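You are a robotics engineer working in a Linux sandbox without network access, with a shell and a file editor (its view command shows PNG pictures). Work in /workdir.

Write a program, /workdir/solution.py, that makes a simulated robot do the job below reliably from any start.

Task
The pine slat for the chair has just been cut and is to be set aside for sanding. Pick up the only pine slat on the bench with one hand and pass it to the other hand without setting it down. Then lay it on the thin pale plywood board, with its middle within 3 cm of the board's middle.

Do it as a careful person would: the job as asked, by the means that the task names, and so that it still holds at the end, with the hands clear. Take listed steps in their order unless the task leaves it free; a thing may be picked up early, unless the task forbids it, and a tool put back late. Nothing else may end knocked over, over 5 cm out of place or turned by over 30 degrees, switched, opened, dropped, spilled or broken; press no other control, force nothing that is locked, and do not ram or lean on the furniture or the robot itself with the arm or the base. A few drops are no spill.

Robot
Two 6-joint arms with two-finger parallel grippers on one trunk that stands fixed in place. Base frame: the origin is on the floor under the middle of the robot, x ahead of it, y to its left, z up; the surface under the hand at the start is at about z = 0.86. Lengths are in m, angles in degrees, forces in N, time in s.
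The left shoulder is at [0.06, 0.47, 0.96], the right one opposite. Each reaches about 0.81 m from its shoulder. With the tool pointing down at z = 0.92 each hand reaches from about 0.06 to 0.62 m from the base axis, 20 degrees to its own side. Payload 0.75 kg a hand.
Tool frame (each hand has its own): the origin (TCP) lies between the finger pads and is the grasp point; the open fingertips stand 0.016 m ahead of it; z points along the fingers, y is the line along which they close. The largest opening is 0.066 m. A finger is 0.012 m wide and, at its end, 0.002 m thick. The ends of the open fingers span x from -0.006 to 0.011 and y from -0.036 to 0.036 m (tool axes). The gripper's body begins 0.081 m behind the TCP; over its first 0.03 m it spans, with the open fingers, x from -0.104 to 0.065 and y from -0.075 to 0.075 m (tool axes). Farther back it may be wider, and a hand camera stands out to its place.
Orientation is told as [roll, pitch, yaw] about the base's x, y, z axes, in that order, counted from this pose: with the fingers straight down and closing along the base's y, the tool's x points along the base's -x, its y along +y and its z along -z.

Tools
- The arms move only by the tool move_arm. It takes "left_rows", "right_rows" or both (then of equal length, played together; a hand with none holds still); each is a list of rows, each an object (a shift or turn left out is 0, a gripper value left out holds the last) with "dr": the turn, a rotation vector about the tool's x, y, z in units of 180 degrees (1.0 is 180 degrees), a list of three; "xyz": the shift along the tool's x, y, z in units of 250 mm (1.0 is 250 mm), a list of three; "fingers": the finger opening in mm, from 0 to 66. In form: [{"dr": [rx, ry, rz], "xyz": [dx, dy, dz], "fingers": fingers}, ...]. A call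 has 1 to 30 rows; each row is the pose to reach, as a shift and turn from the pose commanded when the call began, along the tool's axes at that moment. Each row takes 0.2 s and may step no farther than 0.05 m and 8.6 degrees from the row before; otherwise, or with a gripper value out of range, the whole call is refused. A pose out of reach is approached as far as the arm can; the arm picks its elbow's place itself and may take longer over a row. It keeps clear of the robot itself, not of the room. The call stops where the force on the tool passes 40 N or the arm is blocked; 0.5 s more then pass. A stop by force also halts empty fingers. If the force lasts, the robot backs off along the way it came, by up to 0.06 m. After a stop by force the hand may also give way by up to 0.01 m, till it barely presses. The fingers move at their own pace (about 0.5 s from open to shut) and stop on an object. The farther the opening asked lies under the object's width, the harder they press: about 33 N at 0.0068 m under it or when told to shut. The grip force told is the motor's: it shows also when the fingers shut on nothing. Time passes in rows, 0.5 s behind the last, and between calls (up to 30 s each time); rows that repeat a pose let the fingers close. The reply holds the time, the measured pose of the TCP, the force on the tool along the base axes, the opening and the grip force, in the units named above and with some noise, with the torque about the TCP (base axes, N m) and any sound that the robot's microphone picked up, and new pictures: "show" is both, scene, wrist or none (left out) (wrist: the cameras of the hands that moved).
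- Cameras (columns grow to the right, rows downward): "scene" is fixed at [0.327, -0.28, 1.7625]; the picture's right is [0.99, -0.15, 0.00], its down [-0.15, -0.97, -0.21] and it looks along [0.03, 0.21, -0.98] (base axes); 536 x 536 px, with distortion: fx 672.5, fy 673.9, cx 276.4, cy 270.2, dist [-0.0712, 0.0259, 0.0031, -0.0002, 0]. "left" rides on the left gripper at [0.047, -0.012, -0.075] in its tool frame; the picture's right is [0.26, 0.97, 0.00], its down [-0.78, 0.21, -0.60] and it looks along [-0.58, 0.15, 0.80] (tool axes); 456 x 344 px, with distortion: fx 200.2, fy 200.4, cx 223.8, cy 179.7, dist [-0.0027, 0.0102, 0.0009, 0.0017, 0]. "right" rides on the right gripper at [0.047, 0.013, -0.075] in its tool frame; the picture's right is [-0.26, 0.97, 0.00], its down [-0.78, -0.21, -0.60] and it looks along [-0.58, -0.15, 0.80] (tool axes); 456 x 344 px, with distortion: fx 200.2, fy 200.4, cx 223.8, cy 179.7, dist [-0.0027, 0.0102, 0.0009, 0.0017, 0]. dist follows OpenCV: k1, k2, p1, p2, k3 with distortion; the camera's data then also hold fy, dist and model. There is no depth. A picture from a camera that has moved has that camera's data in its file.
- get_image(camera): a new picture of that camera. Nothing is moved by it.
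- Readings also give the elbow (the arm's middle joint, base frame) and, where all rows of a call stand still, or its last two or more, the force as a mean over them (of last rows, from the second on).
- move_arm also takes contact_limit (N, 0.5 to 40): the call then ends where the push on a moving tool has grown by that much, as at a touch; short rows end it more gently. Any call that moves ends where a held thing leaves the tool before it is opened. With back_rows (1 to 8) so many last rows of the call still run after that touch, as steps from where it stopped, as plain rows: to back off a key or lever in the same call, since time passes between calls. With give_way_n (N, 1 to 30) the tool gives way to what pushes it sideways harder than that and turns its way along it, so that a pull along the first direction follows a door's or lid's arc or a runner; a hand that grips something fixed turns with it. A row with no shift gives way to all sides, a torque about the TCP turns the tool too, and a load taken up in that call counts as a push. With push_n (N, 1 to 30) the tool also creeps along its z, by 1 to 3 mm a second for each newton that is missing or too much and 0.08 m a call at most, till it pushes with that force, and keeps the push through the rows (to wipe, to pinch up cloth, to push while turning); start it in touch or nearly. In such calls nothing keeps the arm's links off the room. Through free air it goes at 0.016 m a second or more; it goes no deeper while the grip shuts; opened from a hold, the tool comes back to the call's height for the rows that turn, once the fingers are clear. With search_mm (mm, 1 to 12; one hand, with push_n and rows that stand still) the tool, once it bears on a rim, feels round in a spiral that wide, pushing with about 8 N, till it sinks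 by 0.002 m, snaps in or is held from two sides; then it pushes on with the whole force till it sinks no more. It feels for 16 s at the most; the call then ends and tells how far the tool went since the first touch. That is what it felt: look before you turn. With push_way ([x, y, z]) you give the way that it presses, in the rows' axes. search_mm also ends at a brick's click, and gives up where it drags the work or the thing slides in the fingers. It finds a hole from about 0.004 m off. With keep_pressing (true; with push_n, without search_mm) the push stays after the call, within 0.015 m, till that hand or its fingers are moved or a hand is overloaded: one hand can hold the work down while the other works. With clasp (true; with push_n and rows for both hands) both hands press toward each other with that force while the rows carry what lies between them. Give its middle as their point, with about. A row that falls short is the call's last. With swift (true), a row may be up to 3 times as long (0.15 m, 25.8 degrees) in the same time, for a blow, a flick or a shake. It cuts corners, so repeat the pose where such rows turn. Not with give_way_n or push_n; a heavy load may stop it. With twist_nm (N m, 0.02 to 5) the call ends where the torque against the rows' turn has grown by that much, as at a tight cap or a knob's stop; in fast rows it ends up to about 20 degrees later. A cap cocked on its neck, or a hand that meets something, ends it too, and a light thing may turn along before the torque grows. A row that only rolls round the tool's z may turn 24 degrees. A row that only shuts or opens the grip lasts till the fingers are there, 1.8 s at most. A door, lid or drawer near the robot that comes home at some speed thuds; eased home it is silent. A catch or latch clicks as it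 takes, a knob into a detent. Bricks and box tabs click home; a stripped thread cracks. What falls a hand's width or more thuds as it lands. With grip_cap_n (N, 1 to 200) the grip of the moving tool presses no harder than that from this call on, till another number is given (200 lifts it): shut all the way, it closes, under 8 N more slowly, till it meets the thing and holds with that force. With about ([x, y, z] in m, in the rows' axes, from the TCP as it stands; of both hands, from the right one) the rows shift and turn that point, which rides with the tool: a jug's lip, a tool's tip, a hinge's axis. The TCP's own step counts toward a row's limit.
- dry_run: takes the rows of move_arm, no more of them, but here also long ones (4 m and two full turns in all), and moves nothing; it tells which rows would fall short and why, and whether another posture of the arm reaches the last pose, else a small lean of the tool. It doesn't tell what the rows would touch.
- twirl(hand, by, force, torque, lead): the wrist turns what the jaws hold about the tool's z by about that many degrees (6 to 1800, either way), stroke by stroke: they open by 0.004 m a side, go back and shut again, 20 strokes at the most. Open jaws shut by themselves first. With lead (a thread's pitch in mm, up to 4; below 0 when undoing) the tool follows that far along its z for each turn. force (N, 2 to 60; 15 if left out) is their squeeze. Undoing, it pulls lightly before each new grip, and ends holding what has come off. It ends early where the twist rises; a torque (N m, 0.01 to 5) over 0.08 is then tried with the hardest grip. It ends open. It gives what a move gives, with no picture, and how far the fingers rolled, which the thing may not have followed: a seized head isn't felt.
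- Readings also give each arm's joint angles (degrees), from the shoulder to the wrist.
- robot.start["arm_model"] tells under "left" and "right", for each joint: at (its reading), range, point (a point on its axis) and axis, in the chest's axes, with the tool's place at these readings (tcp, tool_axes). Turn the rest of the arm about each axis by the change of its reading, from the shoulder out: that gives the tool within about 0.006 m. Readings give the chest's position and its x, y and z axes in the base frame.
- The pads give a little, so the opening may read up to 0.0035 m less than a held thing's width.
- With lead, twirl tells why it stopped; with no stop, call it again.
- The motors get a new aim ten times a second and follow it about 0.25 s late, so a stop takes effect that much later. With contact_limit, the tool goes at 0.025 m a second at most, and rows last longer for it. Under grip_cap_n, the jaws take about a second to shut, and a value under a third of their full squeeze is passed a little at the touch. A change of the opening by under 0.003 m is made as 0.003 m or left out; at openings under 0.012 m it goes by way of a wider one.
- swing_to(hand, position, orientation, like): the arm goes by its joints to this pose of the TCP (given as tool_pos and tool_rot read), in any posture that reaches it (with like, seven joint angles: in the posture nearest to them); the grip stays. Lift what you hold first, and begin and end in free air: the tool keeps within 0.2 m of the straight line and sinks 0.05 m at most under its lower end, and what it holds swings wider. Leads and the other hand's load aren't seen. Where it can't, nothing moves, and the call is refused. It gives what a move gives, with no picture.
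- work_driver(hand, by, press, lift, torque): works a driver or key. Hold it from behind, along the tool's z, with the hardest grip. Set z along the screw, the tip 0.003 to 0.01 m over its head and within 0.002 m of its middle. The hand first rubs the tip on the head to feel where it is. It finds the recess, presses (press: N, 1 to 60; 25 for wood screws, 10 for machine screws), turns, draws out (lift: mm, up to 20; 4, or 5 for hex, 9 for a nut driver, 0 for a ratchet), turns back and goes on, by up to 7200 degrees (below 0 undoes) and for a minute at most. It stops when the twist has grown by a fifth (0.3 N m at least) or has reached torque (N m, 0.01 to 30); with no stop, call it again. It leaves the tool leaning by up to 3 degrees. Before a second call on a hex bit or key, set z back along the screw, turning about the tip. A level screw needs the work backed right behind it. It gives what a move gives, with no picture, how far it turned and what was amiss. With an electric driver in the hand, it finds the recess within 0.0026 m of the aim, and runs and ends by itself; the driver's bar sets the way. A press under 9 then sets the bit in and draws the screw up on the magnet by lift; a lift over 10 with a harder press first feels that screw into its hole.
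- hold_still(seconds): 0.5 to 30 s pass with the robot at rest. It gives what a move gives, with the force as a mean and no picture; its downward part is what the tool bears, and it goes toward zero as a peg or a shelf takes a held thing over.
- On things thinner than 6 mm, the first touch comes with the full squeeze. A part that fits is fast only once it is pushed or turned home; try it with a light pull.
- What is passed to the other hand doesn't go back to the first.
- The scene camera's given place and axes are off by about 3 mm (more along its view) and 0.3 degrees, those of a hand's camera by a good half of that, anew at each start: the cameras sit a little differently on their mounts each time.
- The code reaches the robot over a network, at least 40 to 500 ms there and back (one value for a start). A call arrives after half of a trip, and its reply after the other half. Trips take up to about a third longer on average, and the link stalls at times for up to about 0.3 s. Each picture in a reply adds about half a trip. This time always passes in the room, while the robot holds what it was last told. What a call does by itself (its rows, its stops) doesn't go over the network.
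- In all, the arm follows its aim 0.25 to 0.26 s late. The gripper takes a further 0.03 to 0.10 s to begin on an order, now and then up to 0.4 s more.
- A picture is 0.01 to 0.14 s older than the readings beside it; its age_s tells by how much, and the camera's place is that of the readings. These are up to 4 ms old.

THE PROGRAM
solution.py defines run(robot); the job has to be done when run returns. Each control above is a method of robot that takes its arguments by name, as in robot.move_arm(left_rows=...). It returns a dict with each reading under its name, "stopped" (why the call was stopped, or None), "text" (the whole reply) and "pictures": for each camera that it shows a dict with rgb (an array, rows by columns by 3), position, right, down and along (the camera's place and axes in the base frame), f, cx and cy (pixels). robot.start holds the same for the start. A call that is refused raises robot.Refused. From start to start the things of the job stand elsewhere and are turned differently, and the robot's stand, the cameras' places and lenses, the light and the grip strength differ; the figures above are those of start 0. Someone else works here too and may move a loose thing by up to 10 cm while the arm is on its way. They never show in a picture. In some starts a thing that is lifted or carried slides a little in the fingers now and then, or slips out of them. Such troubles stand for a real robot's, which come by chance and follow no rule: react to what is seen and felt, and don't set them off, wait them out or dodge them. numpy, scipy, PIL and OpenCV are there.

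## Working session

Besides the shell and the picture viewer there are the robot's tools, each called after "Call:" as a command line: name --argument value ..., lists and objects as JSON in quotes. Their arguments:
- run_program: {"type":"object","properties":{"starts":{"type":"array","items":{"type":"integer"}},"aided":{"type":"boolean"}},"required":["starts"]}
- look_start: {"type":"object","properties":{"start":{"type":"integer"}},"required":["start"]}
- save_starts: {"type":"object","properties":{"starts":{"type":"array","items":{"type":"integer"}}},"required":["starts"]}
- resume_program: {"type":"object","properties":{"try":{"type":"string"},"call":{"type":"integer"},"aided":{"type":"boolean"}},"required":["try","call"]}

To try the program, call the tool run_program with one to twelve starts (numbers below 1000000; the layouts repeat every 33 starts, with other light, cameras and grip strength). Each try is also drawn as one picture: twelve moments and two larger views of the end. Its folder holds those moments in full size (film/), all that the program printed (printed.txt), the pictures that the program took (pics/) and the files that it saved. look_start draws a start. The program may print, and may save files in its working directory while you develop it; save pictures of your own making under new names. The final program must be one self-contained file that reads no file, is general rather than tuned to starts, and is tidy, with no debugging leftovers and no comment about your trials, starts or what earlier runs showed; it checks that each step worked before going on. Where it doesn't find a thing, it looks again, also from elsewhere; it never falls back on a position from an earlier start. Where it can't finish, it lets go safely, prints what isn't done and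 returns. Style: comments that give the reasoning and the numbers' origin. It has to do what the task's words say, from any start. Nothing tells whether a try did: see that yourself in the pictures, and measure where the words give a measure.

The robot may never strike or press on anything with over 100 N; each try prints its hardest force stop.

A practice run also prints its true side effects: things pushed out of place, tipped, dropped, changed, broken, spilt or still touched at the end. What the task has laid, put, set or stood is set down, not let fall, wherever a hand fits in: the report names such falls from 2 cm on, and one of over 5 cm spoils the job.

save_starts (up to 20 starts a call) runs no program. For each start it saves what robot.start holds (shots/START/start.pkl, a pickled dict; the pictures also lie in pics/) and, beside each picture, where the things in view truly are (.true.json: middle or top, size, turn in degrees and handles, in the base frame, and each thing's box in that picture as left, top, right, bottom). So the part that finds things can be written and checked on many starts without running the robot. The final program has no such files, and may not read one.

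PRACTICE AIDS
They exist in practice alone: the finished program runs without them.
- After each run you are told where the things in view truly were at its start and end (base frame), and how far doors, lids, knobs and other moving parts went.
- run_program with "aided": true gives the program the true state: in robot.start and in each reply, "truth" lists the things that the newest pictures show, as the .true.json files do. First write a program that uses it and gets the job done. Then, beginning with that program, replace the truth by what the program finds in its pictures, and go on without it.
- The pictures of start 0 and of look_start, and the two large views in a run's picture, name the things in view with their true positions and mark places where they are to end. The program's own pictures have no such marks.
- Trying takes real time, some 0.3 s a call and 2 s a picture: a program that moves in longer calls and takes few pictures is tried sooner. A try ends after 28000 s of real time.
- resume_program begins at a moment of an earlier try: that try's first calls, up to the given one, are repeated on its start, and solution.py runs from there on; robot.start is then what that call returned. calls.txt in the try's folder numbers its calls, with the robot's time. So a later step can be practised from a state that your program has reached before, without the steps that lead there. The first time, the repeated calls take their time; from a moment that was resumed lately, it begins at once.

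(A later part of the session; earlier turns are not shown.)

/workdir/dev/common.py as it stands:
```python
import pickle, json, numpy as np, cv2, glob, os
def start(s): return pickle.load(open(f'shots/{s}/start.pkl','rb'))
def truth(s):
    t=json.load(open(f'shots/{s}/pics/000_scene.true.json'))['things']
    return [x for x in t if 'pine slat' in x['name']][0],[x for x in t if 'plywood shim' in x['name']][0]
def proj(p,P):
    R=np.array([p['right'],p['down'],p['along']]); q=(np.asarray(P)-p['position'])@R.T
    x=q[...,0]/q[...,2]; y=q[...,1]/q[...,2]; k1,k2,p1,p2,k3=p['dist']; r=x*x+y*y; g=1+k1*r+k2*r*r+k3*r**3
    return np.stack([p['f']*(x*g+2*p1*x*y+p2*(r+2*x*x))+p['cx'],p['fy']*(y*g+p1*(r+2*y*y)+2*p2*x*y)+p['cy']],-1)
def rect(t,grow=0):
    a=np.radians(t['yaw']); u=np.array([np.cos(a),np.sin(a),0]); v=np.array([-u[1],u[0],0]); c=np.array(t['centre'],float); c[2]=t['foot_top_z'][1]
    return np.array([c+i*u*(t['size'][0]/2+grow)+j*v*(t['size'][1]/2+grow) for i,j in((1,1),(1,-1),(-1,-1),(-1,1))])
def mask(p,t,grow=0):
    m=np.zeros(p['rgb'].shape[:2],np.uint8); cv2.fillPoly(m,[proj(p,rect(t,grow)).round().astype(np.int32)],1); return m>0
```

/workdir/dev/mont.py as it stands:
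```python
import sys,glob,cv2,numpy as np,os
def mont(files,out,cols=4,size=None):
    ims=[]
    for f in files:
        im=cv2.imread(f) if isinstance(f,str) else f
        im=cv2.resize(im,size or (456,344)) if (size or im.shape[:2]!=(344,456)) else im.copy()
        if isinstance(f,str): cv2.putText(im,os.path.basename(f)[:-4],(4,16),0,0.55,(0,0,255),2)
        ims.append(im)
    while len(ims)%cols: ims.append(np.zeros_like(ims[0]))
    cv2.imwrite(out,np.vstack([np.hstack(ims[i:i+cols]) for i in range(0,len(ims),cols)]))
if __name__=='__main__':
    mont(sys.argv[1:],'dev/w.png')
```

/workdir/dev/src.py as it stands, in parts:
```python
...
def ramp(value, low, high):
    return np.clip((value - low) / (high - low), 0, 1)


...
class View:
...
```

View /workdir/dev/w1.png

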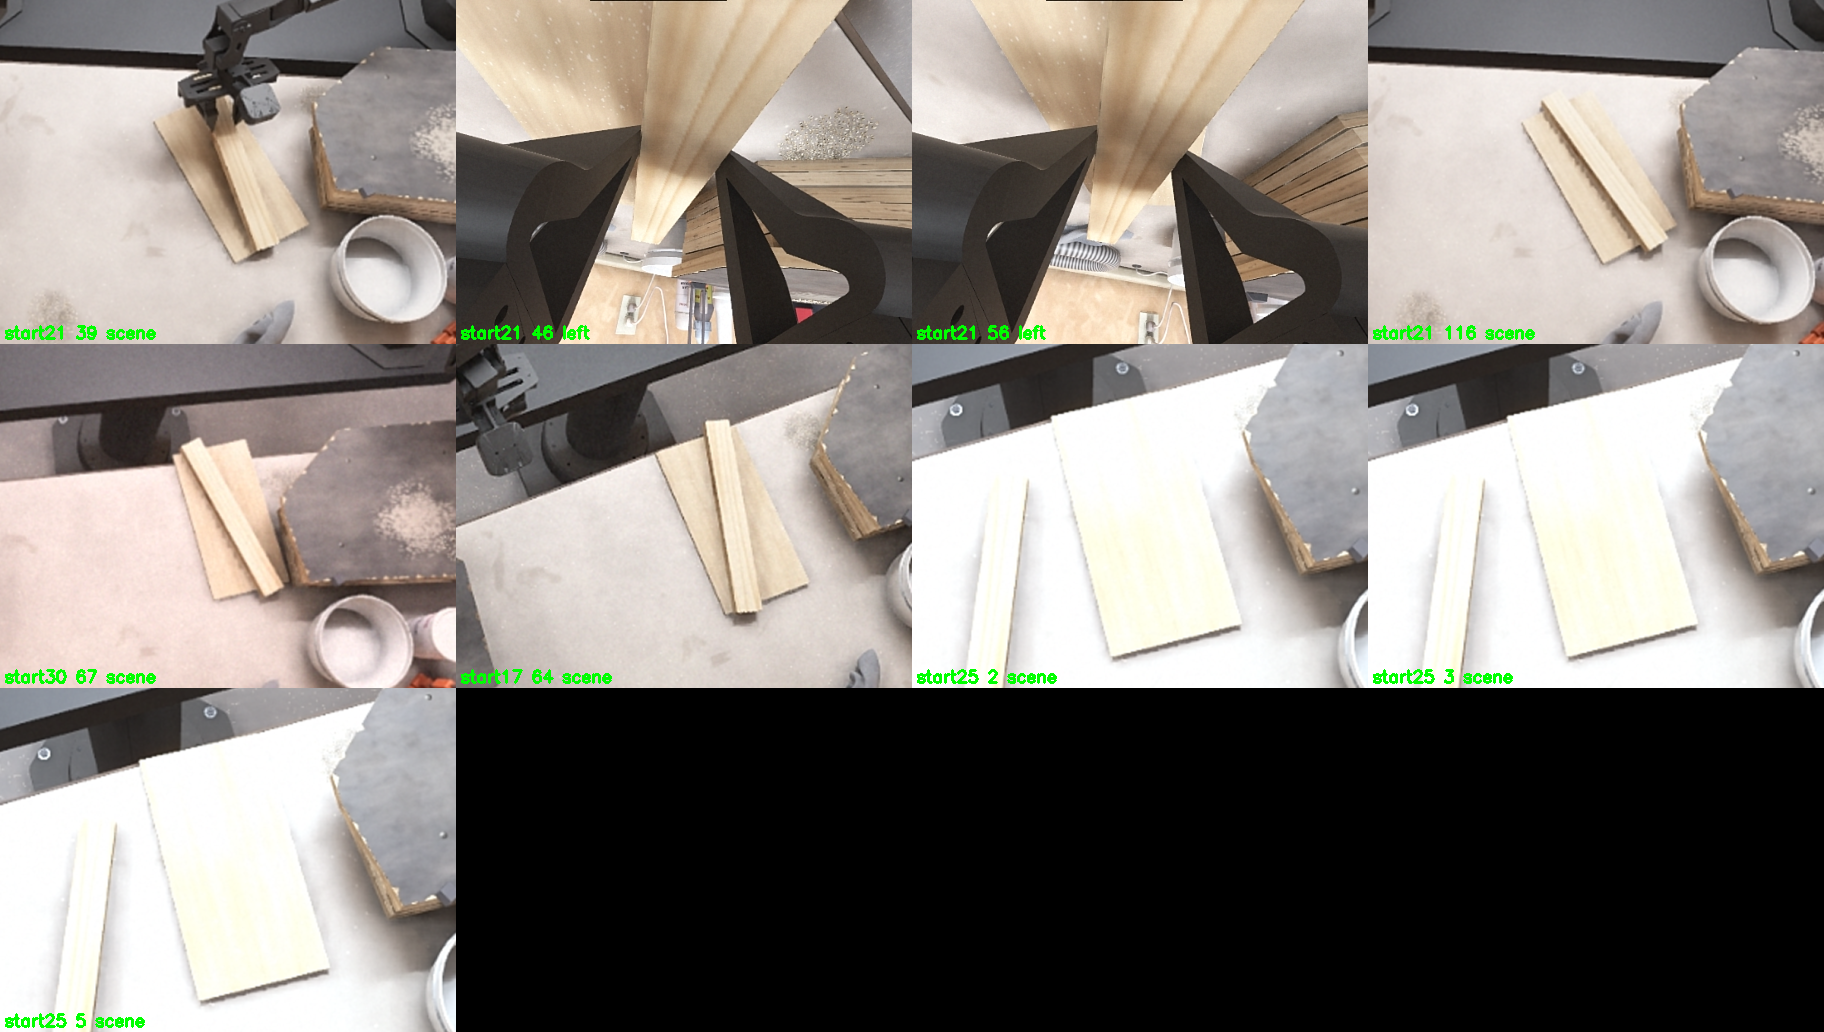

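```bash
cd /workdir; cut -c1-200 runs/006_start13/trace.txt | sed -n '30,78p'; python3 - <<'E'
import sys; sys.path.insert(0,'dev')
from common import *
for s in range(40):
    p=start(s)['pictures']['scene']; sl,b=truth(s); m=mask(p,b); im=p['rgb']
    print(s, np.median(im[m],axis=0).astype(int), '%.2f'%(im[m].min(1)>250).mean(), end=' | ')
E
```

```text
 28 t48 fingers<let_go Rx4 [ 430.8 -131.8  974.5] [ -0.3 -30.3  90.4] F[-7.6 -5.  -0.2] w66.0 g0 S[0.429, -0.072, 0.963] y91.0 t3
 29 t50 let_go<hand_over Rx6 [ 431.7 -149.9 1031.5] [  1.9 -29.4  89.6] F[ 1.1  1.7 -7.8] w66.0 g0 S[0.429, -0.072, 0.961] y91.0 t3
 30 t51 park<hand_over Rx4 [ 433.3 -150.5 1060.2] [  1.8 -29.4  89.5] F[ 1.1  1.1 -8.9] w66.0 g0 S[0.429, -0.072, 0.961] y91.0 t3
 31 t55 park<hand_over Rx14 [ 288.5 -400.4 1106.7] [ 1.3 -1.5  0.4] F[11.9  4.4  5.9] w66.0 g0 S[0.428, -0.073, 0.96] y91.0 t3
 32    fit left S regard_grip<hand_over sides[51.  45.8] ends[69.2  0. ] d[-13.5  -0.1   0.3] ypr[-0.1 -0.8 -0.2] tcp[-47.2   0.1  10.9] [ -0.  -29.2   0.3]
 33 t61 lay_down<advance Lx22 [484.6  62.1 969.3] [  0.2 -28.2  13.1] F[-18.1  23.6  -0.3] w37.3 g30 S[0.546, 0.078, 0.952] y-169.0 t5
 34 t62 carry<lay_down Lx4 [495.7  53.1 934.5] [ -0.4 -29.6  13.8] F[ 3.9 -4.3  5.8] w37.3 g30 S[0.558, 0.07, 0.919] y-168.0 t3
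 35 scene  S[0.558, 0.07, 0.918] y-168.0 t3
 35    fit scene B board_unmoved<lay_down sides[62.1 75.6] ends[65.1 15.8] d[5.5 0.2 0. ] ypr[-0.5  0.   0. ] at[558.9  67.5 864.5] 0.2
 35    fit scene S slat_from_above<lay_down sides[47.7 52.7] ends[58.7 42.1] d[-1.   4.8  0. ] ypr[-0.3  0.   0. ] at[553.1  71.3 923.3] 13.2
 36 t64 carry<lay_down Lx1 [497.2  51.5 918.4] [  0.9 -29.1  13.4] F[-18.8  24.1  -0.6] w37.3 g30 S[0.559, 0.068, 0.902] y-168.0 t5
 37 t65 carry<lay_down Lx1 [496.2  48.2 920.8] [  0.6 -29.3  13.3] F[-14.6  19.2   0.2] w37.3 g30 S[0.558, 0.065, 0.905] y-168.0 t4
 38 t66 touch_down<lay_down Lx14 [496.5  47.4 919.5] [  0.6 -29.3  13.1] F[-9.7 13.8 -0.4] w37.3 g29 S[0.559, 0.064, 0.903] y-168.0 t4 STOP stopped in row 4 (left hand): the force on the tool changed 
 39 t68 touch_down<lay_down Lx13 [496.3  47.7 918.2] [  0.6 -29.3  13.2] F[-15.   20.2   0.8] w37.3 g30 S[0.558, 0.064, 0.902] y-168.0 t4 STOP stopped in row 4 (left hand): the force on the tool chang
 40 t69 touch_down<lay_down Lx13 [495.7  47.8 916.2] [  0.7 -29.2  13.1] F[-13.4  18.2   0.1] w37.3 g30 S[0.558, 0.064, 0.9] y-168.0 t4 STOP stopped in row 4 (left hand): the force on the tool changed
Setback: the hand met something above the board
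 41 t71 recover<<module> Lx5 [487.   59.5 955.6] [  1.8 -28.9  12.5] F[ 20.  -26.2   0. ] w37.3 g30 S[0.549, 0.076, 0.939] y-169.0 t5
 42    fit left S regard_grip<recover sides[67.7 49.3] ends[62.3  0. ] d[ 6.5  1.4 -0.4] ypr[ 0.2  1.6 -1.6] tcp[-67.7  -1.6  11.1] [ -1.2 -30.8   2.1]
 43 t73 lay_down<advance Lx5 [490.6  61.1 972.3] [  2.3 -30.6  -2.8] F[ 17.7 -24.4   1.1] w37.3 g30 S[0.555, 0.061, 0.958] y177.0 t4
 44 t75 carry<lay_down Lx4 [492.8  61.3 944.7] [  1.  -31.2  -2.7] F[  9.3 -13.1   3.1] w37.3 g30 S[0.557, 0.061, 0.931] y176.0 t3
 45 t76 carry<lay_down Lx1 [494.1  62.1 940.4] [  1.1 -31.9  -2.7] F[ 3.1 -3.8  5.1] w37.3 g30 S[0.559, 0.062, 0.928] y176.0 t3
 46 t76 carry<lay_down Lx1 [492.7  64.  925.3] [  2.7 -30.4  -3. ] F[-15.2  19.7   0. ] w37.3 g31 S[0.557, 0.065, 0.911] y177.0 t5
 47 scene  S[0.557, 0.065, 0.911] y177.0 t5
 47    fit scene B board_unmoved<lay_down sides[61.1 74.8] ends[68.3 37.6] d[ 6. -0.  0.] ypr[-0.5  0.   0. ] at[559.4  67.2 864.5] 0.2
 47    fit scene S slat_from_above<lay_down sides[34.  48.2] ends[73.6 28. ] d[ 3.5  7.1 -0. ] ypr[-2.1  0.   0. ] at[557.2  68.7 913.9] -3.6
 48 t78 carry<lay_down Lx1 [487.9  54.9 922.7] [  2.  -30.8  -1.2] F[-14.4  21.1  -0.3] w37.3 g30 S[0.552, 0.057, 0.908] y178.0 t4
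 49 t80 touch_down<lay_down Lx14 [490.   54.  913.6] [  1.9 -31.1  -0.7] F[-5.3  8.4  0.3] w37.3 g30 S[0.554, 0.057, 0.9] y179.0 t4 STOP stopped in row 6 (left hand): the force on the tool changed by 
 50 t81 touch_down<lay_down Lx12 [489.2  55.4 913.3] [  2.4 -30.8  -0.7] F[-2.3  3.   0. ] w37.3 g30 S[0.553, 0.059, 0.899] y179.0 t4 STOP stopped in row 3 (left hand): the force on the tool changed b
 51 t82 touch_down<lay_down Lx12 [489.2  55.3 913.4] [  2.4 -30.8  -0.7] F[-3.2  3.6 -0.4] w37.3 g30 S[0.553, 0.059, 0.899] y179.0 t4 STOP stopped in row 2 (left hand): the force on the tool changed b
Setback: the hand met something above the board
 52 t84 recover<<module> Lx5 [488.9  53.5 954.1] [  3.8 -29.5  -1.7] F[-3.6  6.3 -3.7] w37.3 g30 S[0.553, 0.056, 0.938] y178.0 t6
 53    fit left S regard_grip<recover sides[66.5 47.7] ends[77.7  0. ] d[ 9.5 -0.2  0.1] ypr[-0.1  0.1 -1.9] tcp[-70.4  -1.7  10.9] [ -2.2 -30.8   4.3]
 54 t86 lay_down<advance Lx6 [494.1  75.1 970.2] [  4.1 -31.  -18.7] F[ 17.7 -20.5   0.8] w37.3 g30 S[0.556, 0.059, 0.957] y162.0 t5
 55 t88 carry<lay_down Lx4 [495.4  72.7 951.9] [  3.5 -32.8 -19.9] F[ 11.2 -16.9   9. ] w37.3 g30 S[0.557, 0.055, 0.941] y160.0 t5
 56 t89 carry<lay_down Lx4 [495.5  72.4 951.9] [  3.5 -33.4 -20.2] F[ 2.7 -7.8 14.3] w37.3 g30 S[0.557, 0.055, 0.942] y160.0 t5
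 57 t90 carry<lay_down Lx4 [495.7  72.9 951.5] [  3.9 -33.  -20.2] F[-7.9  4.4 19.6] w37.3 g29 S[0.557, 0.055, 0.941] y160.0 t5
Setback: the arm did not get to its goal
 58 t92 recover<<module> Lx4 [495.5  73.2 950.7] [  4.5 -31.5 -20.1] F[-1.1 -2.9  9. ] w37.3 g30 S[0.557, 0.056, 0.938] y161.0 t5
 59    fit left S regard_grip<recover sides[69.9 47.5] ends[72.  0.] d[-10.   -0.2   0.4] ypr[ 0.1 -0.5 -0.8] tcp[-50.8  -1.7  10.4] [ -2.8 -30.3   5.2]
 60 t94 lay_down<advance Lx4 [489.6  76.9 953.5] [  4.8 -28.3 -18.6] F[-6.3  2.  -0.1] w37.3 g30 S[0.551, 0.061, 0.937] y162.0 t7
 61 t96 carry<lay_down Lx4 [494.1  72.7 950.7] [  4.  -31.8 -19. ] F[  7.  -21.   23.1] w37.3 g30 S[0.555, 0.057, 0.939] y161.0 t5
 62 t97 carry<lay_down Lx4 [494.3  70.6 949.2] [  4.8 -32.7 -20.8] F[-0.2  0.1 -0.7] w37.3 g30 S[0.556, 0.053, 0.938] y160.0 t6 STOP stopped in row 4 (left hand): the force on the tool passed its limi
 63 t98 carry<lay_down Lx4 [494.2  70.8 949. ] [  4.8 -32.6 -21. ] F[-6.2  4.3  7.1] w37.3 g30 S[0.556, 0.053, 0.938] y160.0 t6
Setback: the arm did not get to its goal
 64 t100 recover<<module> Lx4 [491.4  74.1 951.9] [  4.9 -30.5 -19.9] F[-12.4  11.6  -0.1] w37.3 g30 S[0.553, 0.058, 0.938] y161.0 t6
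 65    fit left S regard_grip<recover sides[70.9 51.3] ends[80.4  0. ] d[3.5 0.2 0.2] ypr[ 0.1  0.3 -0.6] tcp[-64.4  -2.   10.1] [ -3.2 -30.6   6. ]
 66 t102 lay_down<advance Lx4 [494.5  78.  965.1] [  5.2 -30.1 -18.6] F[-13.4  12.6  -2.1] w37.3 g30 S[0.556, 0.063, 0.951] y162.0 t6
 67 t104 carry<lay_down Lx4 [499.6  73.7 950.3] [  5.8 -32.7 -21.1] F[ 3.7 -8.  11.8] w37.3 g30 S[0.561, 0.057, 0.939] y160.0 t6
 68 t105 carry<lay_down Lx4 [499.7  72.8 949.1] [  6.9 -33.1 -22.4] F[ 15.1 -20.4  24. ] w37.3 g30 S[0.561, 0.056, 0.938] y160.0 t7
0 [148 146 150] 0.00 | 1 [220 202 181] 0.00 | 2 [245 228 204] 0.00 | 3 [243 224 204] 0.00 | 4 [249 234 216] 0.00 | 5 [237 234 219] 0.00 | 6 [248 230 204] 0.00 | 7 [227 205 181] 0.00 | 8 [229 222 203] 0.00 | 9 [247 230 208] 0.00 | 10 [237 222 202] 0.00 | 11 [237 224 207] 0.00 | 12 [240 218 197] 0.00 | 13 [247 236 216] 0.00 | 14 [254 238 210] 0.00 | 15 [221 212 195] 0.00 | 16 [185 171 155] 0.00 | 17 [233 215 188] 0.00 | 18 [243 228 205] 0.00 | 19 [232 209 183] 0.00 | 20 [233 205 172] 0.00 | 21 [240 226 206] 0.00 | 22 [247 216 188] 0.00 | 23 [234 209 185] 0.00 | 24 [225 196 166] 0.00 | 25 [254 246 221] 0.04 | 26 [244 226 204] 0.00 | 27 [242 209 174] 0.00 | 28 [252 233 209] 0.00 | 29 [245 209 177] 0.00 | 30 [252 222 195] 0.00 | 31 [184 167 146] 0.00 | 32 [243 212 183] 0.00 | 33 [215 193 171] 0.00 | 34 [227 218 199] 0.00 | 35 [253 239 211] 0.00 | 36 [238 221 197] 0.00 | 37 [239 217 192] 0.00 | 38 [237 221 192] 0.00 | 39 [222 193 164] 0.00 | 
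```

Call:
save_starts --starts '[40,41,42,43,44,45,46,47,48,49,50,51,52,53,54,55,56,57,58,59]'

```text
shots/40: start.pkl, pics/000_scene.true.json, pics/000_right.true.json, pics/000_left.true.json
shots/41: start.pkl, pics/000_scene.true.json, pics/000_right.true.json, pics/000_left.true.json
shots/42: start.pkl, pics/000_scene.true.json, pics/000_right.true.json, pics/000_left.true.json
shots/43: start.pkl, pics/000_scene.true.json, pics/000_right.true.json, pics/000_left.true.json
shots/44: start.pkl, pics/000_scene.true.json, pics/000_right.true.json, pics/000_left.true.json
shots/45: start.pkl, pics/000_scene.true.json, pics/000_right.true.json, pics/000_left.true.json
shots/46: start.pkl, pics/000_scene.true.json, pics/000_right.true.json, pics/000_left.true.json
shots/47: start.pkl, pics/000_scene.true.json, pics/000_right.true.json, pics/000_left.true.json
shots/48: start.pkl, pics/000_scene.true.json, pics/000_right.true.json, pics/000_left.true.json
shots/49: start.pkl, pics/000_scene.true.json, pics/000_right.true.json, pics/000_left.true.json
shots/50: start.pkl, pics/000_scene.true.json, pics/000_right.true.json, pics/000_left.true.json
shots/51: start.pkl, pics/000_scene.true.json, pics/000_right.true.json, pics/000_left.true.json
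shots/52: start.pkl, pics/000_scene.true.json, pics/000_right.true.json, pics/000_left.true.json
shots/53: start.pkl, pics/000_scene.true.json, pics/000_right.true.json, pics/000_left.true.json
shots/54: start.pkl, pics/000_scene.true.json, pics/000_right.true.json, pics/000_left.true.json
shots/55: start.pkl, pics/000_scene.true.json, pics/000_right.true.json, pics/000_left.true.json
shots/56: start.pkl, pics/000_scene.true.json, pics/000_right.true.json, pics/000_left.true.json
shots/57: start.pkl, pics/000_scene.true.json, pics/000_right.true.json, pics/000_left.true.json
shots/58: start.pkl, pics/000_scene.true.json, pics/000_right.true.json, pics/000_left.true.json
shots/59: start.pkl, pics/000_scene.true.json, pics/000_right.true.json, pics/000_left.true.json
```

```bash
cd /workdir; ls runs/006_start13/film; python3 - <<'E'
import json
for t in json.load(open('shots/13/pics/000_scene.true.json'))['things']:
    print({k:v for k,v in t.items() if k!='box'})
E
python3 - <<'E'
import sys,glob; sys.path.insert(0,'dev')
from mont import mont
import cv2
fs=sorted(glob.glob('runs/006_start13/film/*'))
print(cv2.imread(fs[0]).shape)
mont([fs[i] for i in (4,5,6,7)],'dev/w.png',cols=2,size=(800,600))
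E
```

```text
00_0s.png
01_16s.png
02_30s.png
03_48s.png
04_63s.png
05_77s.png
06_89s.png
07_106s.png
08_124s.png
09_144s.png
10_160s.png
11_185s.png
{'name': 'rough cut pine slat', 'centre': [0.536, -0.109, 0.87], 'size': [0.3, 0.038, 0.02], 'yaw': -22.0, 'tilt': 0, 'foot_top_z': [0.86, 0.88]}
{'name': 'plywood shim', 'centre': [0.554, 0.062, 0.864], 'size': [0.14, 0.27, 0.009], 'yaw': -90.0, 'tilt': 0, 'foot_top_z': [0.86, 0.869]}
{'name': 'spare clamp pad', 'centre': [0.575, 0.188, 0.974], 'size': [0.022, 0.016, 0.008], 'yaw': -65.0, 'tilt': 0, 'foot_top_z': [0.97, 0.977]}
{'name': 'white pail', 'centre': [0.68, 0.228, 0.903], 'size': [0.154, 0.15, 0.086], 'yaw': -90.0, 'tilt': 0, 'foot_top_z': [0.86, 0.946]}
{'name': 'filler tub lid', 'centre': [0.682, 0.365, 0.972], 'size': [0.088, 0.088, 0.01], 'yaw': -60.0, 'tilt': 0, 'foot_top_z': [0.967, 0.977]}
{'name': 'steel lacing needle', 'centre': [0.679, -0.618, 0.863], 'size': [0.085, 0.006, 0.006], 'yaw': 90.0, 'tilt': 11, 'foot_top_z': [0.859, 0.867]}
{'name': 'wood filler tub', 'centre': [0.682, 0.365, 0.917], 'size': [0.08, 0.08, 0.113], 'yaw': -60.0, 'tilt': 0, 'foot_top_z': [0.86, 0.973]}
(400, 640, 3)
```

View /workdir/dev/w.png

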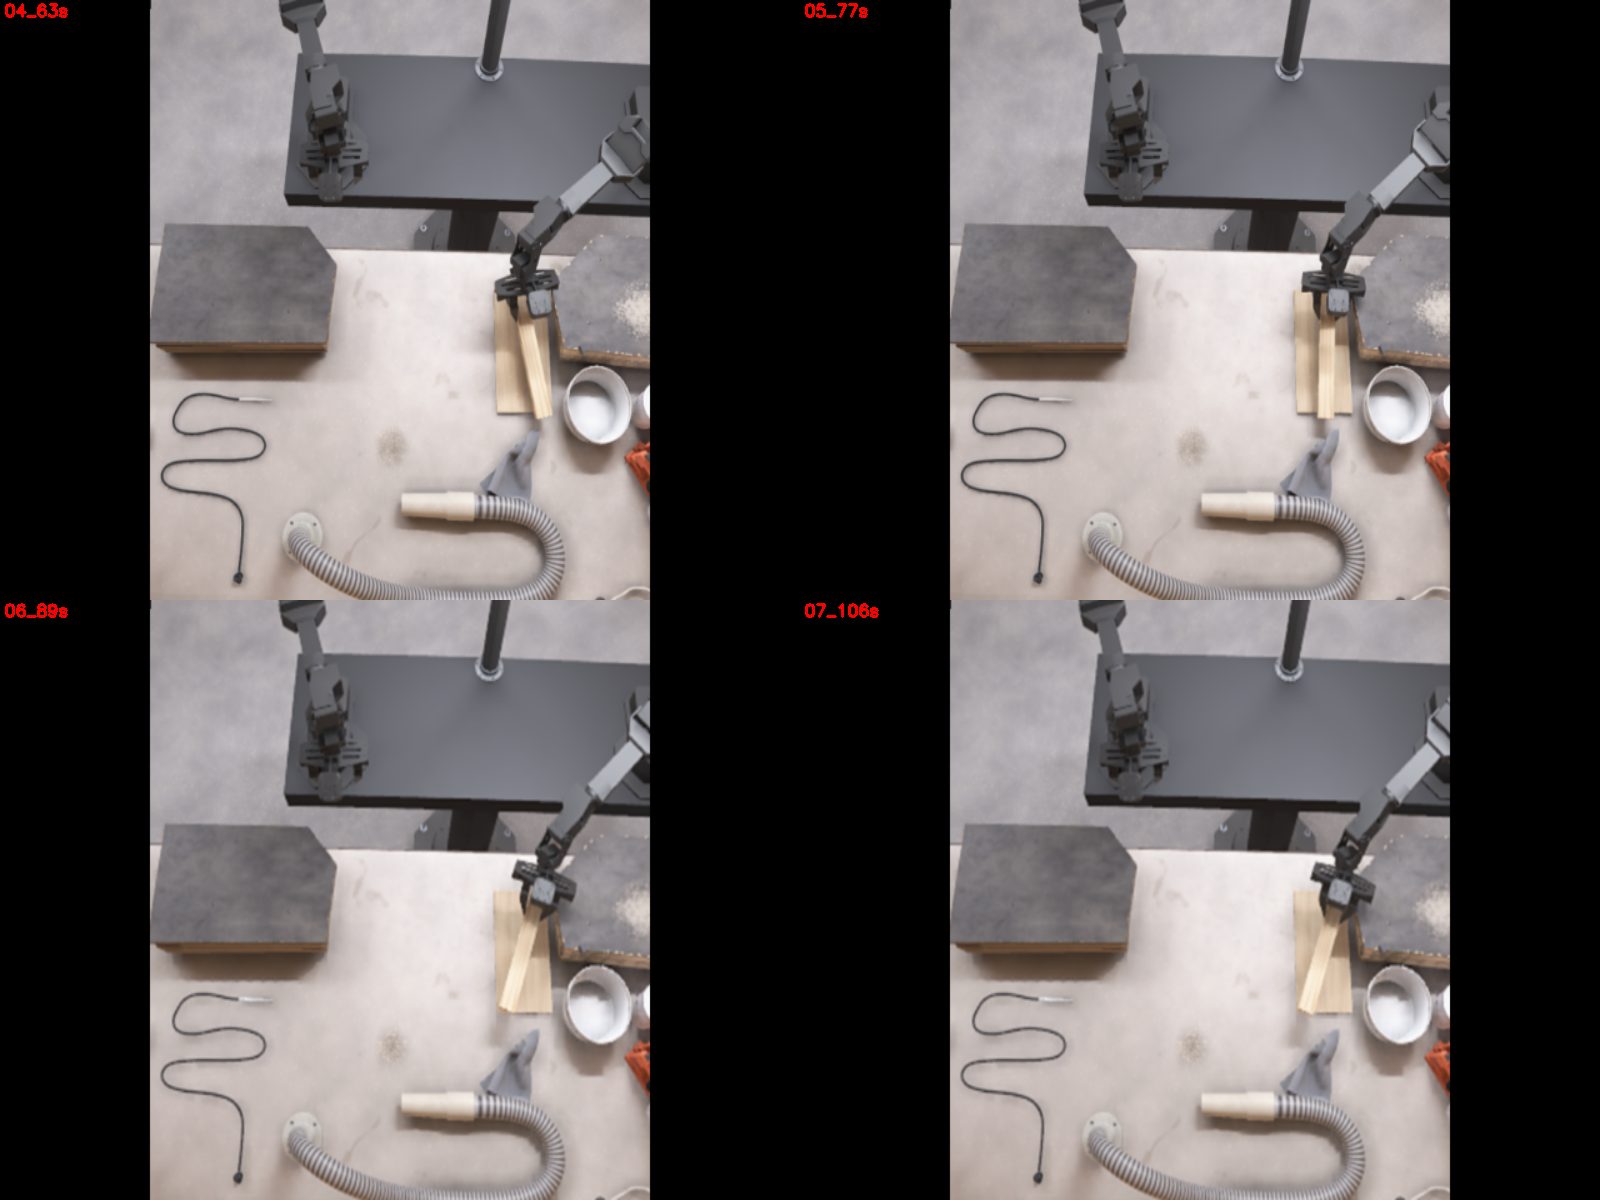

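```bash
cd /workdir; ls runs/006_start25/pics; python3 - <<'E'
import sys; sys.path.insert(0,'dev')
from common import *
from src import *
import glob
from mont import mont
for s in range(40,60):
    p=start(s)['pictures']['scene']; sl,b=truth(s); m=mask(p,b); im=p['rgb']
    print(s, np.median(im[m],axis=0).astype(int), '%.2f'%(im[m].min(1)>250).mean(), end=' | ')
print()
for s in (25,21,30,13,17,2):
    a=start(s)['pictures']['scene']; f=[x for x in sorted(glob.glob(f'runs/006_start{s}/pics/*scene.png')) if '/000_' not in x][0]
    b=cv2.imread(f)[...,::-1]
    print(s,a['rgb'].mean().round(1),b.mean().round(1),a['rgb'][480:,:].mean().round(1),b[480:,:].mean().round(1),a['rgb'][:40].mean().round(1),b[:40].mean().round(1))
a=start(25)['pictures']['scene']; f=[x for x in sorted(glob.glob(f'runs/006_start25/pics/*scene.png')) if '/000_' not in x][0]
b=dict(a); b['rgb']=cv2.imread(f)[...,::-1].copy(); v=View(b)
g=lambda x,lo,hi: cv2.cvtColor((ramp(x,lo,hi)*255).astype(np.uint8),cv2.COLOR_GRAY2BGR)
mont([a['rgb'][...,::-1],b['rgb'][...,::-1],g(v.layers[...,0],-0.03,0.08),g(b['rgb'][...,2].astype(float),215,255)],'dev/w.png',cols=4,size=(480,480))
E
```

```text
000_left.json
000_left.png
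000_right.json
000_right.png
000_scene.json
000_scene.png
002_scene.json
002_scene.png
003_scene.json
003_scene.png
006_scene.json
006_scene.png
40 [227 207 182] 0.00 | 41 [249 231 210] 0.10 | 42 [255 255 254] 0.77 | 43 [220 203 183] 0.00 | 44 [252 233 211] 0.00 | 45 [238 220 200] 0.00 | 46 [251 244 229] 0.02 | 47 [253 237 215] 0.00 | 48 [245 217 193] 0.00 | 49 [247 218 192] 0.00 | 50 [244 223 199] 0.00 | 51 [243 216 191] 0.00 | 52 [230 209 182] 0.00 | 53 [230 203 182] 0.00 | 54 [236 217 195] 0.00 | 55 [253 220 189] 0.00 | 56 [254 238 208] 0.00 | 57 [226 206 185] 0.00 | 58 [208 190 169] 0.00 | 59 [233 213 188] 0.00 | 
25 169.2 178.6 218.7 221.0 146.0 137.8
21 153.4 157.2 169.3 169.3 151.6 148.0
30 153.4 156.5 167.6 167.7 167.0 161.8
13 162.2 165.6 180.7 180.7 174.9 170.6
17 143.0 146.9 169.8 170.2 144.7 139.9
2 156.2 155.8 150.1 148.0 104.2 97.2
```

View /workdir/dev/w.png

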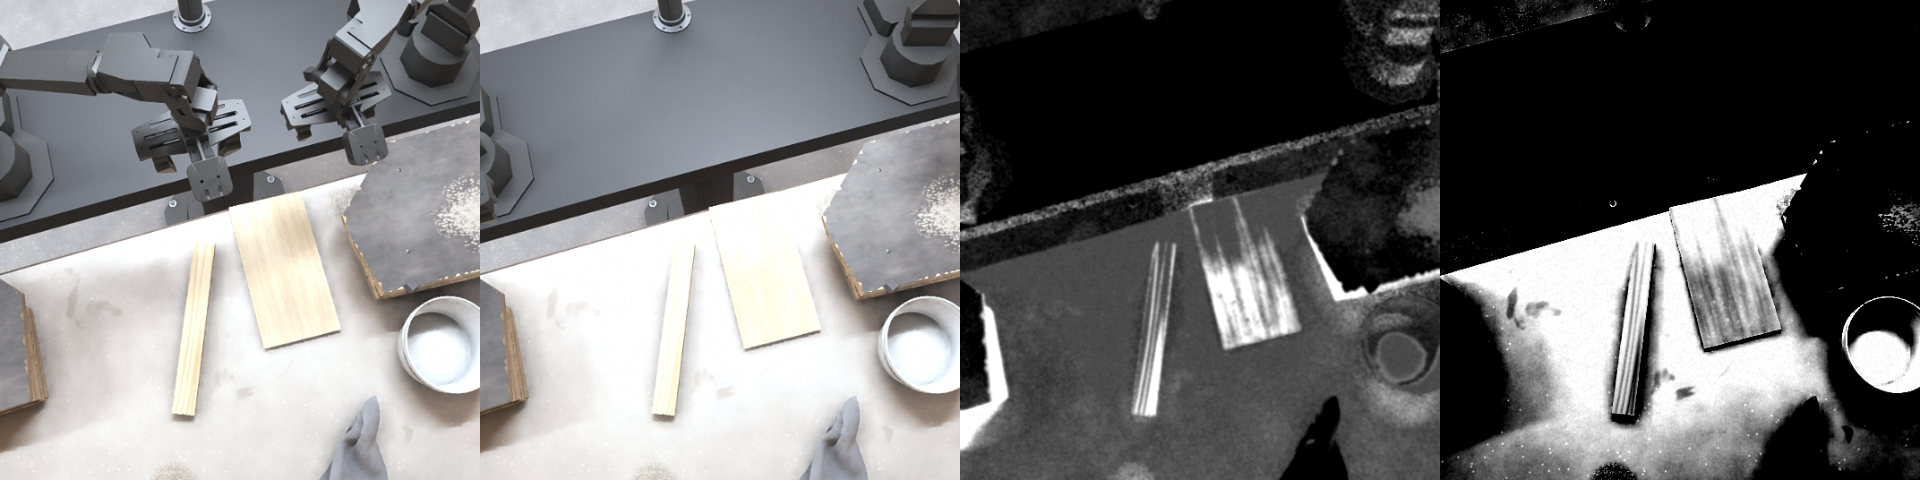

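```bash
cd /workdir; python3 - <<'E'
import sys; sys.path.insert(0,'dev')
from common import *
from mont import mont
ims=[]
for s in (42,41,25):
    P=start(s)['pictures']
    ims+=[P[c]['rgb'][...,::-1].copy() for c in ('scene','left','right')]
mont(ims,'dev/w.png',cols=3,size=(456,400))
E
```

```text
(no output)
```

View /workdir/dev/w.png

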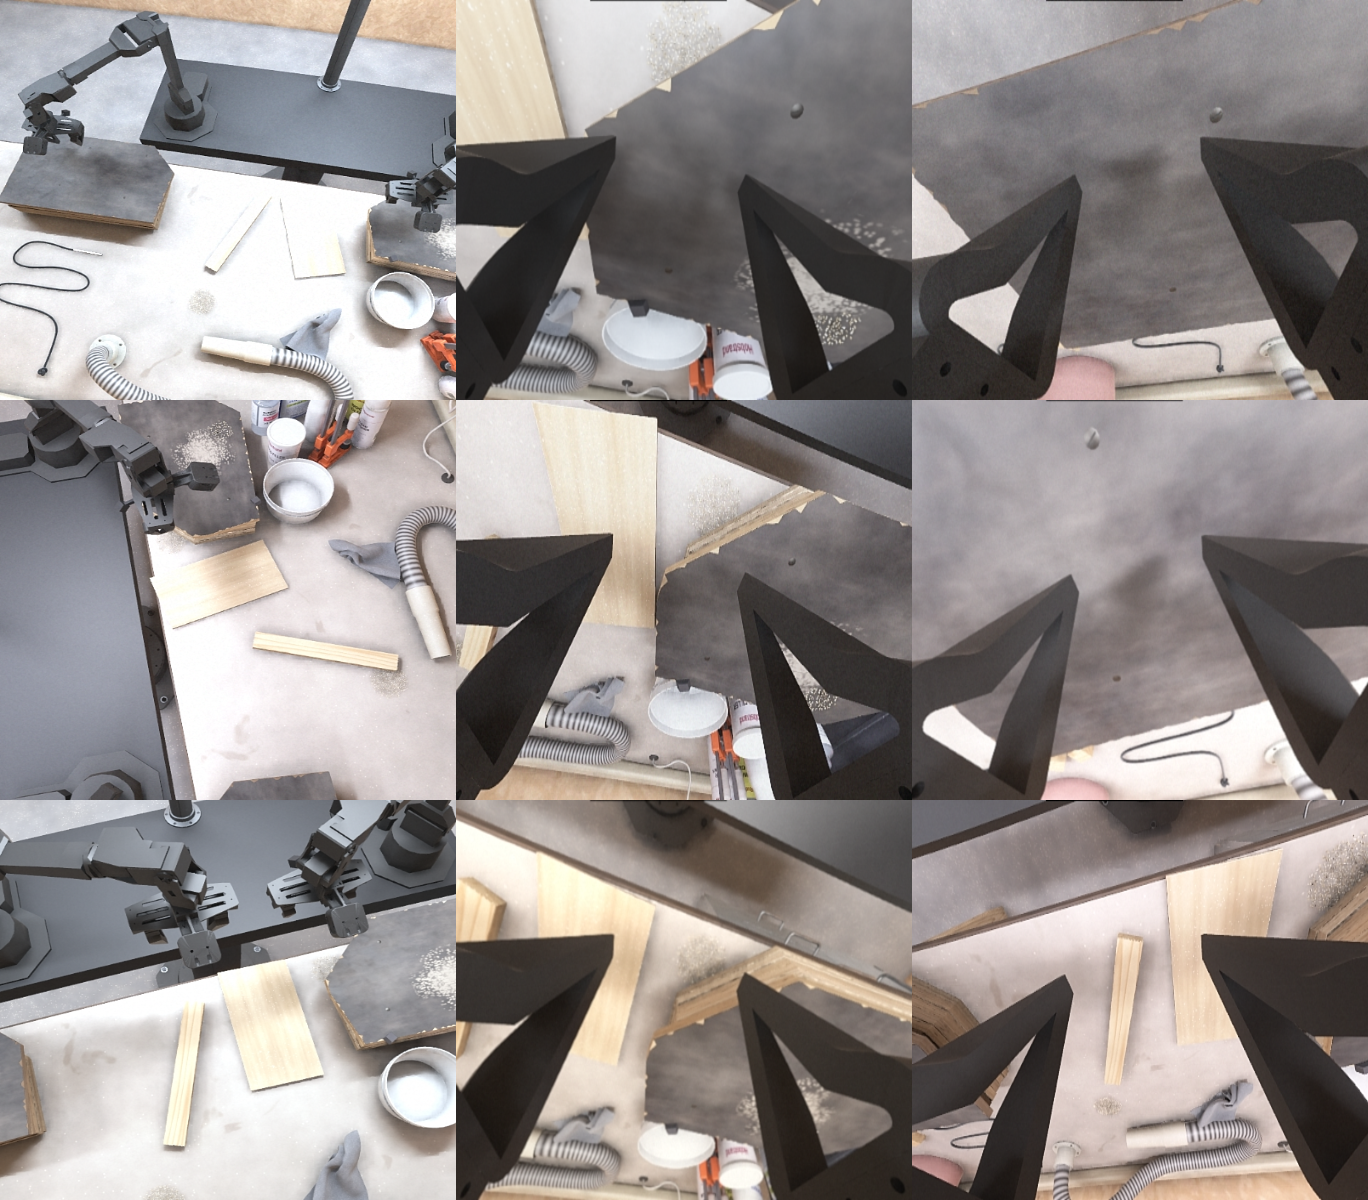

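Call:
save_starts --starts '[60,61,62,63,64,65,66,67,68,69,70,71,72,73,74,75,76,77,78,79]'

```text
shots/60: start.pkl, pics/000_scene.true.json, pics/000_right.true.json, pics/000_left.true.json
shots/61: start.pkl, pics/000_scene.true.json, pics/000_right.true.json, pics/000_left.true.json
shots/62: start.pkl, pics/000_scene.true.json, pics/000_right.true.json, pics/000_left.true.json
shots/63: start.pkl, pics/000_scene.true.json, pics/000_right.true.json, pics/000_left.true.json
shots/64: start.pkl, pics/000_scene.true.json, pics/000_right.true.json, pics/000_left.true.json
shots/65: start.pkl, pics/000_scene.true.json, pics/000_right.true.json, pics/000_left.true.json
shots/66: start.pkl, pics/000_scene.true.json, pics/000_right.true.json, pics/000_left.true.json
shots/67: start.pkl, pics/000_scene.true.json, pics/000_right.true.json, pics/000_left.true.json
shots/68: start.pkl, pics/000_scene.true.json, pics/000_right.true.json, pics/000_left.true.json
shots/69: start.pkl, pics/000_scene.true.json, pics/000_right.true.json, pics/000_left.true.json
shots/70: start.pkl, pics/000_scene.true.json, pics/000_right.true.json, pics/000_left.true.json
shots/71: start.pkl, pics/000_scene.true.json, pics/000_right.true.json, pics/000_left.true.json
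shots/72: start.pkl, pics/000_scene.true.json, pics/000_right.true.json, pics/000_left.true.json
shots/73: start.pkl, pics/000_scene.true.json, pics/000_right.true.json, pics/000_left.true.json
shots/74: start.pkl, pics/000_scene.true.json, pics/000_right.true.json, pics/000_left.true.json
shots/75: start.pkl, pics/000_scene.true.json, pics/000_right.true.json, pics/000_left.true.json
shots/76: start.pkl, pics/000_scene.true.json, pics/000_right.true.json, pics/000_left.true.json
shots/77: start.pkl, pics/000_scene.true.json, pics/000_right.true.json, pics/000_left.true.json
shots/78: start.pkl, pics/000_scene.true.json, pics/000_right.true.json, pics/000_left.true.json
shots/79: start.pkl, pics/000_scene.true.json, pics/000_right.true.json, pics/000_left.true.json
```

Call:
save_starts --starts '[80,81,82,83,84,85,86,87,88,89,90,91,92,93,94,95,96,97,98,99]'

```text
shots/80: start.pkl, pics/000_scene.true.json, pics/000_right.true.json, pics/000_left.true.json
shots/81: start.pkl, pics/000_scene.true.json, pics/000_right.true.json, pics/000_left.true.json
shots/82: start.pkl, pics/000_scene.true.json, pics/000_right.true.json, pics/000_left.true.json
shots/83: start.pkl, pics/000_scene.true.json, pics/000_right.true.json, pics/000_left.true.json
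shots/84: start.pkl, pics/000_scene.true.json, pics/000_right.true.json, pics/000_left.true.json
shots/85: start.pkl, pics/000_scene.true.json, pics/000_right.true.json, pics/000_left.true.json
shots/86: start.pkl, pics/000_scene.true.json, pics/000_right.true.json, pics/000_left.true.json
shots/87: start.pkl, pics/000_scene.true.json, pics/000_right.true.json, pics/000_left.true.json
shots/88: start.pkl, pics/000_scene.true.json, pics/000_right.true.json, pics/000_left.true.json
shots/89: start.pkl, pics/000_scene.true.json, pics/000_right.true.json, pics/000_left.true.json
shots/90: start.pkl, pics/000_scene.true.json, pics/000_right.true.json, pics/000_left.true.json
shots/91: start.pkl, pics/000_scene.true.json, pics/000_right.true.json, pics/000_left.true.json
shots/92: start.pkl, pics/000_scene.true.json, pics/000_right.true.json, pics/000_left.true.json
shots/93: start.pkl, pics/000_scene.true.json, pics/000_right.true.json, pics/000_left.true.json
shots/94: start.pkl, pics/000_scene.true.json, pics/000_right.true.json, pics/000_left.true.json
shots/95: start.pkl, pics/000_scene.true.json, pics/000_right.true.json, pics/000_left.true.json
shots/96: start.pkl, pics/000_scene.true.json, pics/000_right.true.json, pics/000_left.true.json
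shots/97: start.pkl, pics/000_scene.true.json, pics/000_right.true.json, pics/000_left.true.json
shots/98: start.pkl, pics/000_scene.true.json, pics/000_right.true.json, pics/000_left.true.json
shots/99: start.pkl, pics/000_scene.true.json, pics/000_right.true.json, pics/000_left.true.json
```

```bash
cd /workdir; cat dev/t3.py; nproc; python3 - <<'E'
import sys; sys.path.insert(0,'dev')
from common import *
L=[]
for s in range(100):
    P=start(s)['pictures']; p=P['scene']; 
    try: sl,b=truth(s)
    except Exception as e: print(s,'no truth'); continue
    m=mask(p,b,0.04)|mask(p,sl,0.04); im=p['rgb']
    L.append((round((im[m].min(1)>250).mean(),2),int(np.percentile(im[m].min(1),75)),s))
L.sort(reverse=True); print(L[:20]); print(sorted(L,key=lambda l:l[1])[:8])
print([ (s,c,round((start(s)['pictures'][c]['rgb'].min(2)>250).mean(),2)) for s in range(100) for c in ('left','right') if (start(s)['pictures'][c]['rgb'].min(2)>250).mean()>0.05])
E
```

```text
import sys,time; sys.path.insert(0,'dev')
from common import *
from src import *
from mont import mont
import ov
np.set_printoptions(precision=2,suppress=True,linewidth=200)
ims=[]; Q=[]
for s in range(40):
    v=View(start(s)['pictures']['scene']); o=f'{s:2d}'; bad=False
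    t0=time.time(); q=[]
    for t,size in zip(truth(s),(SLAT,BOARD)):
        b=v.find(size); e=(b.pose.place-t['centre'])[:2]*1000; q.append(b.quality())
        o+=f" | {b.quality():.2f} {b.sides} {b.ends} err {e.round(0)}"; bad|=np.abs(e).max()>14 or b.quality()<0.66
    Q.append(q)
    if bad: print(o,'%.1fs'%(time.time()-t0))
    if s in (2,3,5,12,13,14,18,19,20,24,26,30):
        r=Room(v,b.pose); px=v.project(np.dstack([*np.meshgrid(*[m+(np.arange(MAP_CELLS)-MAP_CELLS/2)*CELL for m in MAP_MIDDLE]),np.full((MAP_CELLS,)*2,.86)])).astype(np.float32)
        im=cv2.remap(v.picture['rgb'][...,::-1].copy(),px,None,1); im[np.abs(r.distance)<0.004]=(0,0,255); ims.append(im[60:330,70:300][::-1])
print(np.median(Q,0))
mont(ims,'dev/w.png',6,(253,297))
log=pickle.load(open('runs/005_start16/log.pkl','rb'))
for e in log:
    if e[0]=='fit' and e[1]>=39:
        v=View(ov.picture('runs/005_start16',e)); f=v.fit(Pose(*e[5]),*e[6:10]); print(e[1],e[2],f.sides,f.ends,f.pose.place*1000,Rotation.from_matrix(Pose(*e[5]).axes.T@f.pose.axes).as_euler('ZYX',degrees=True))
for sz in (SLAT,SLAT[[0,2,1]]):
    f=v.find(sz); print(f.quality(),f.sides,f.ends,f.pose.place)
2
[(np.float64(0.92), 255, 91), (np.float64(0.72), 255, 42), (np.float64(0.59), 255, 98), (np.float64(0.33), 252, 73), (np.float64(0.16), 246, 75), (np.float64(0.15), 246, 92), (np.float64(0.13), 244, 80), (np.float64(0.13), 238, 90), (np.float64(0.11), 237, 25), (np.float64(0.1), 243, 46), (np.float64(0.09), 236, 94), (np.float64(0.09), 235, 41), (np.float64(0.09), 229, 4), (np.float64(0.07), 233, 69), (np.float64(0.06), 229, 66), (np.float64(0.05), 235, 9), (np.float64(0.05), 230, 6), (np.float64(0.05), 216, 22), (np.float64(0.04), 237, 13), (np.float64(0.04), 230, 35)]
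[(np.float64(0.0), 170, 16), (np.float64(0.0), 173, 31), (np.float64(0.0), 180, 99), (np.float64(0.0), 184, 74), (np.float64(0.0), 184, 58), (np.float64(0.0), 190, 39), (np.float64(0.0), 191, 78), (np.float64(0.0), 191, 33)]
[(2, 'right', np.float64(0.07)), (3, 'left', np.float64(0.08)), (3, 'right', np.float64(0.05)), (17, 'right', np.float64(0.06)), (21, 'right', np.float64(0.07)), (22, 'right', np.float64(0.09)), (39, 'right', np.float64(0.09)), (47, 'right', np.float64(0.08)), (49, 'right', np.float64(0.08)), (53, 'left', np.float64(0.06)), (63, 'right', np.float64(0.09)), (66, 'left', np.float64(0.06)), (73, 'left', np.float64(0.07)), (75, 'left', np.float64(0.19)), (80, 'left', np.float64(0.08)), (84, 'left', np.float64(0.18)), (86, 'left', np.float64(0.17)), (90, 'left', np.float64(0.11))]
```

```bash
cd /workdir; python3 - <<'E'
import sys; sys.path.insert(0,'dev')
from common import *
from mont import mont
ims=[]
for c in ('scene','left','right'):
    for s in (91,98,73,75,84):
        ims.append(start(s)['pictures'][c]['rgb'][...,::-1].copy())
mont(ims,'dev/w.png',cols=5,size=(380,330))
E
```

```text
(no output)
```

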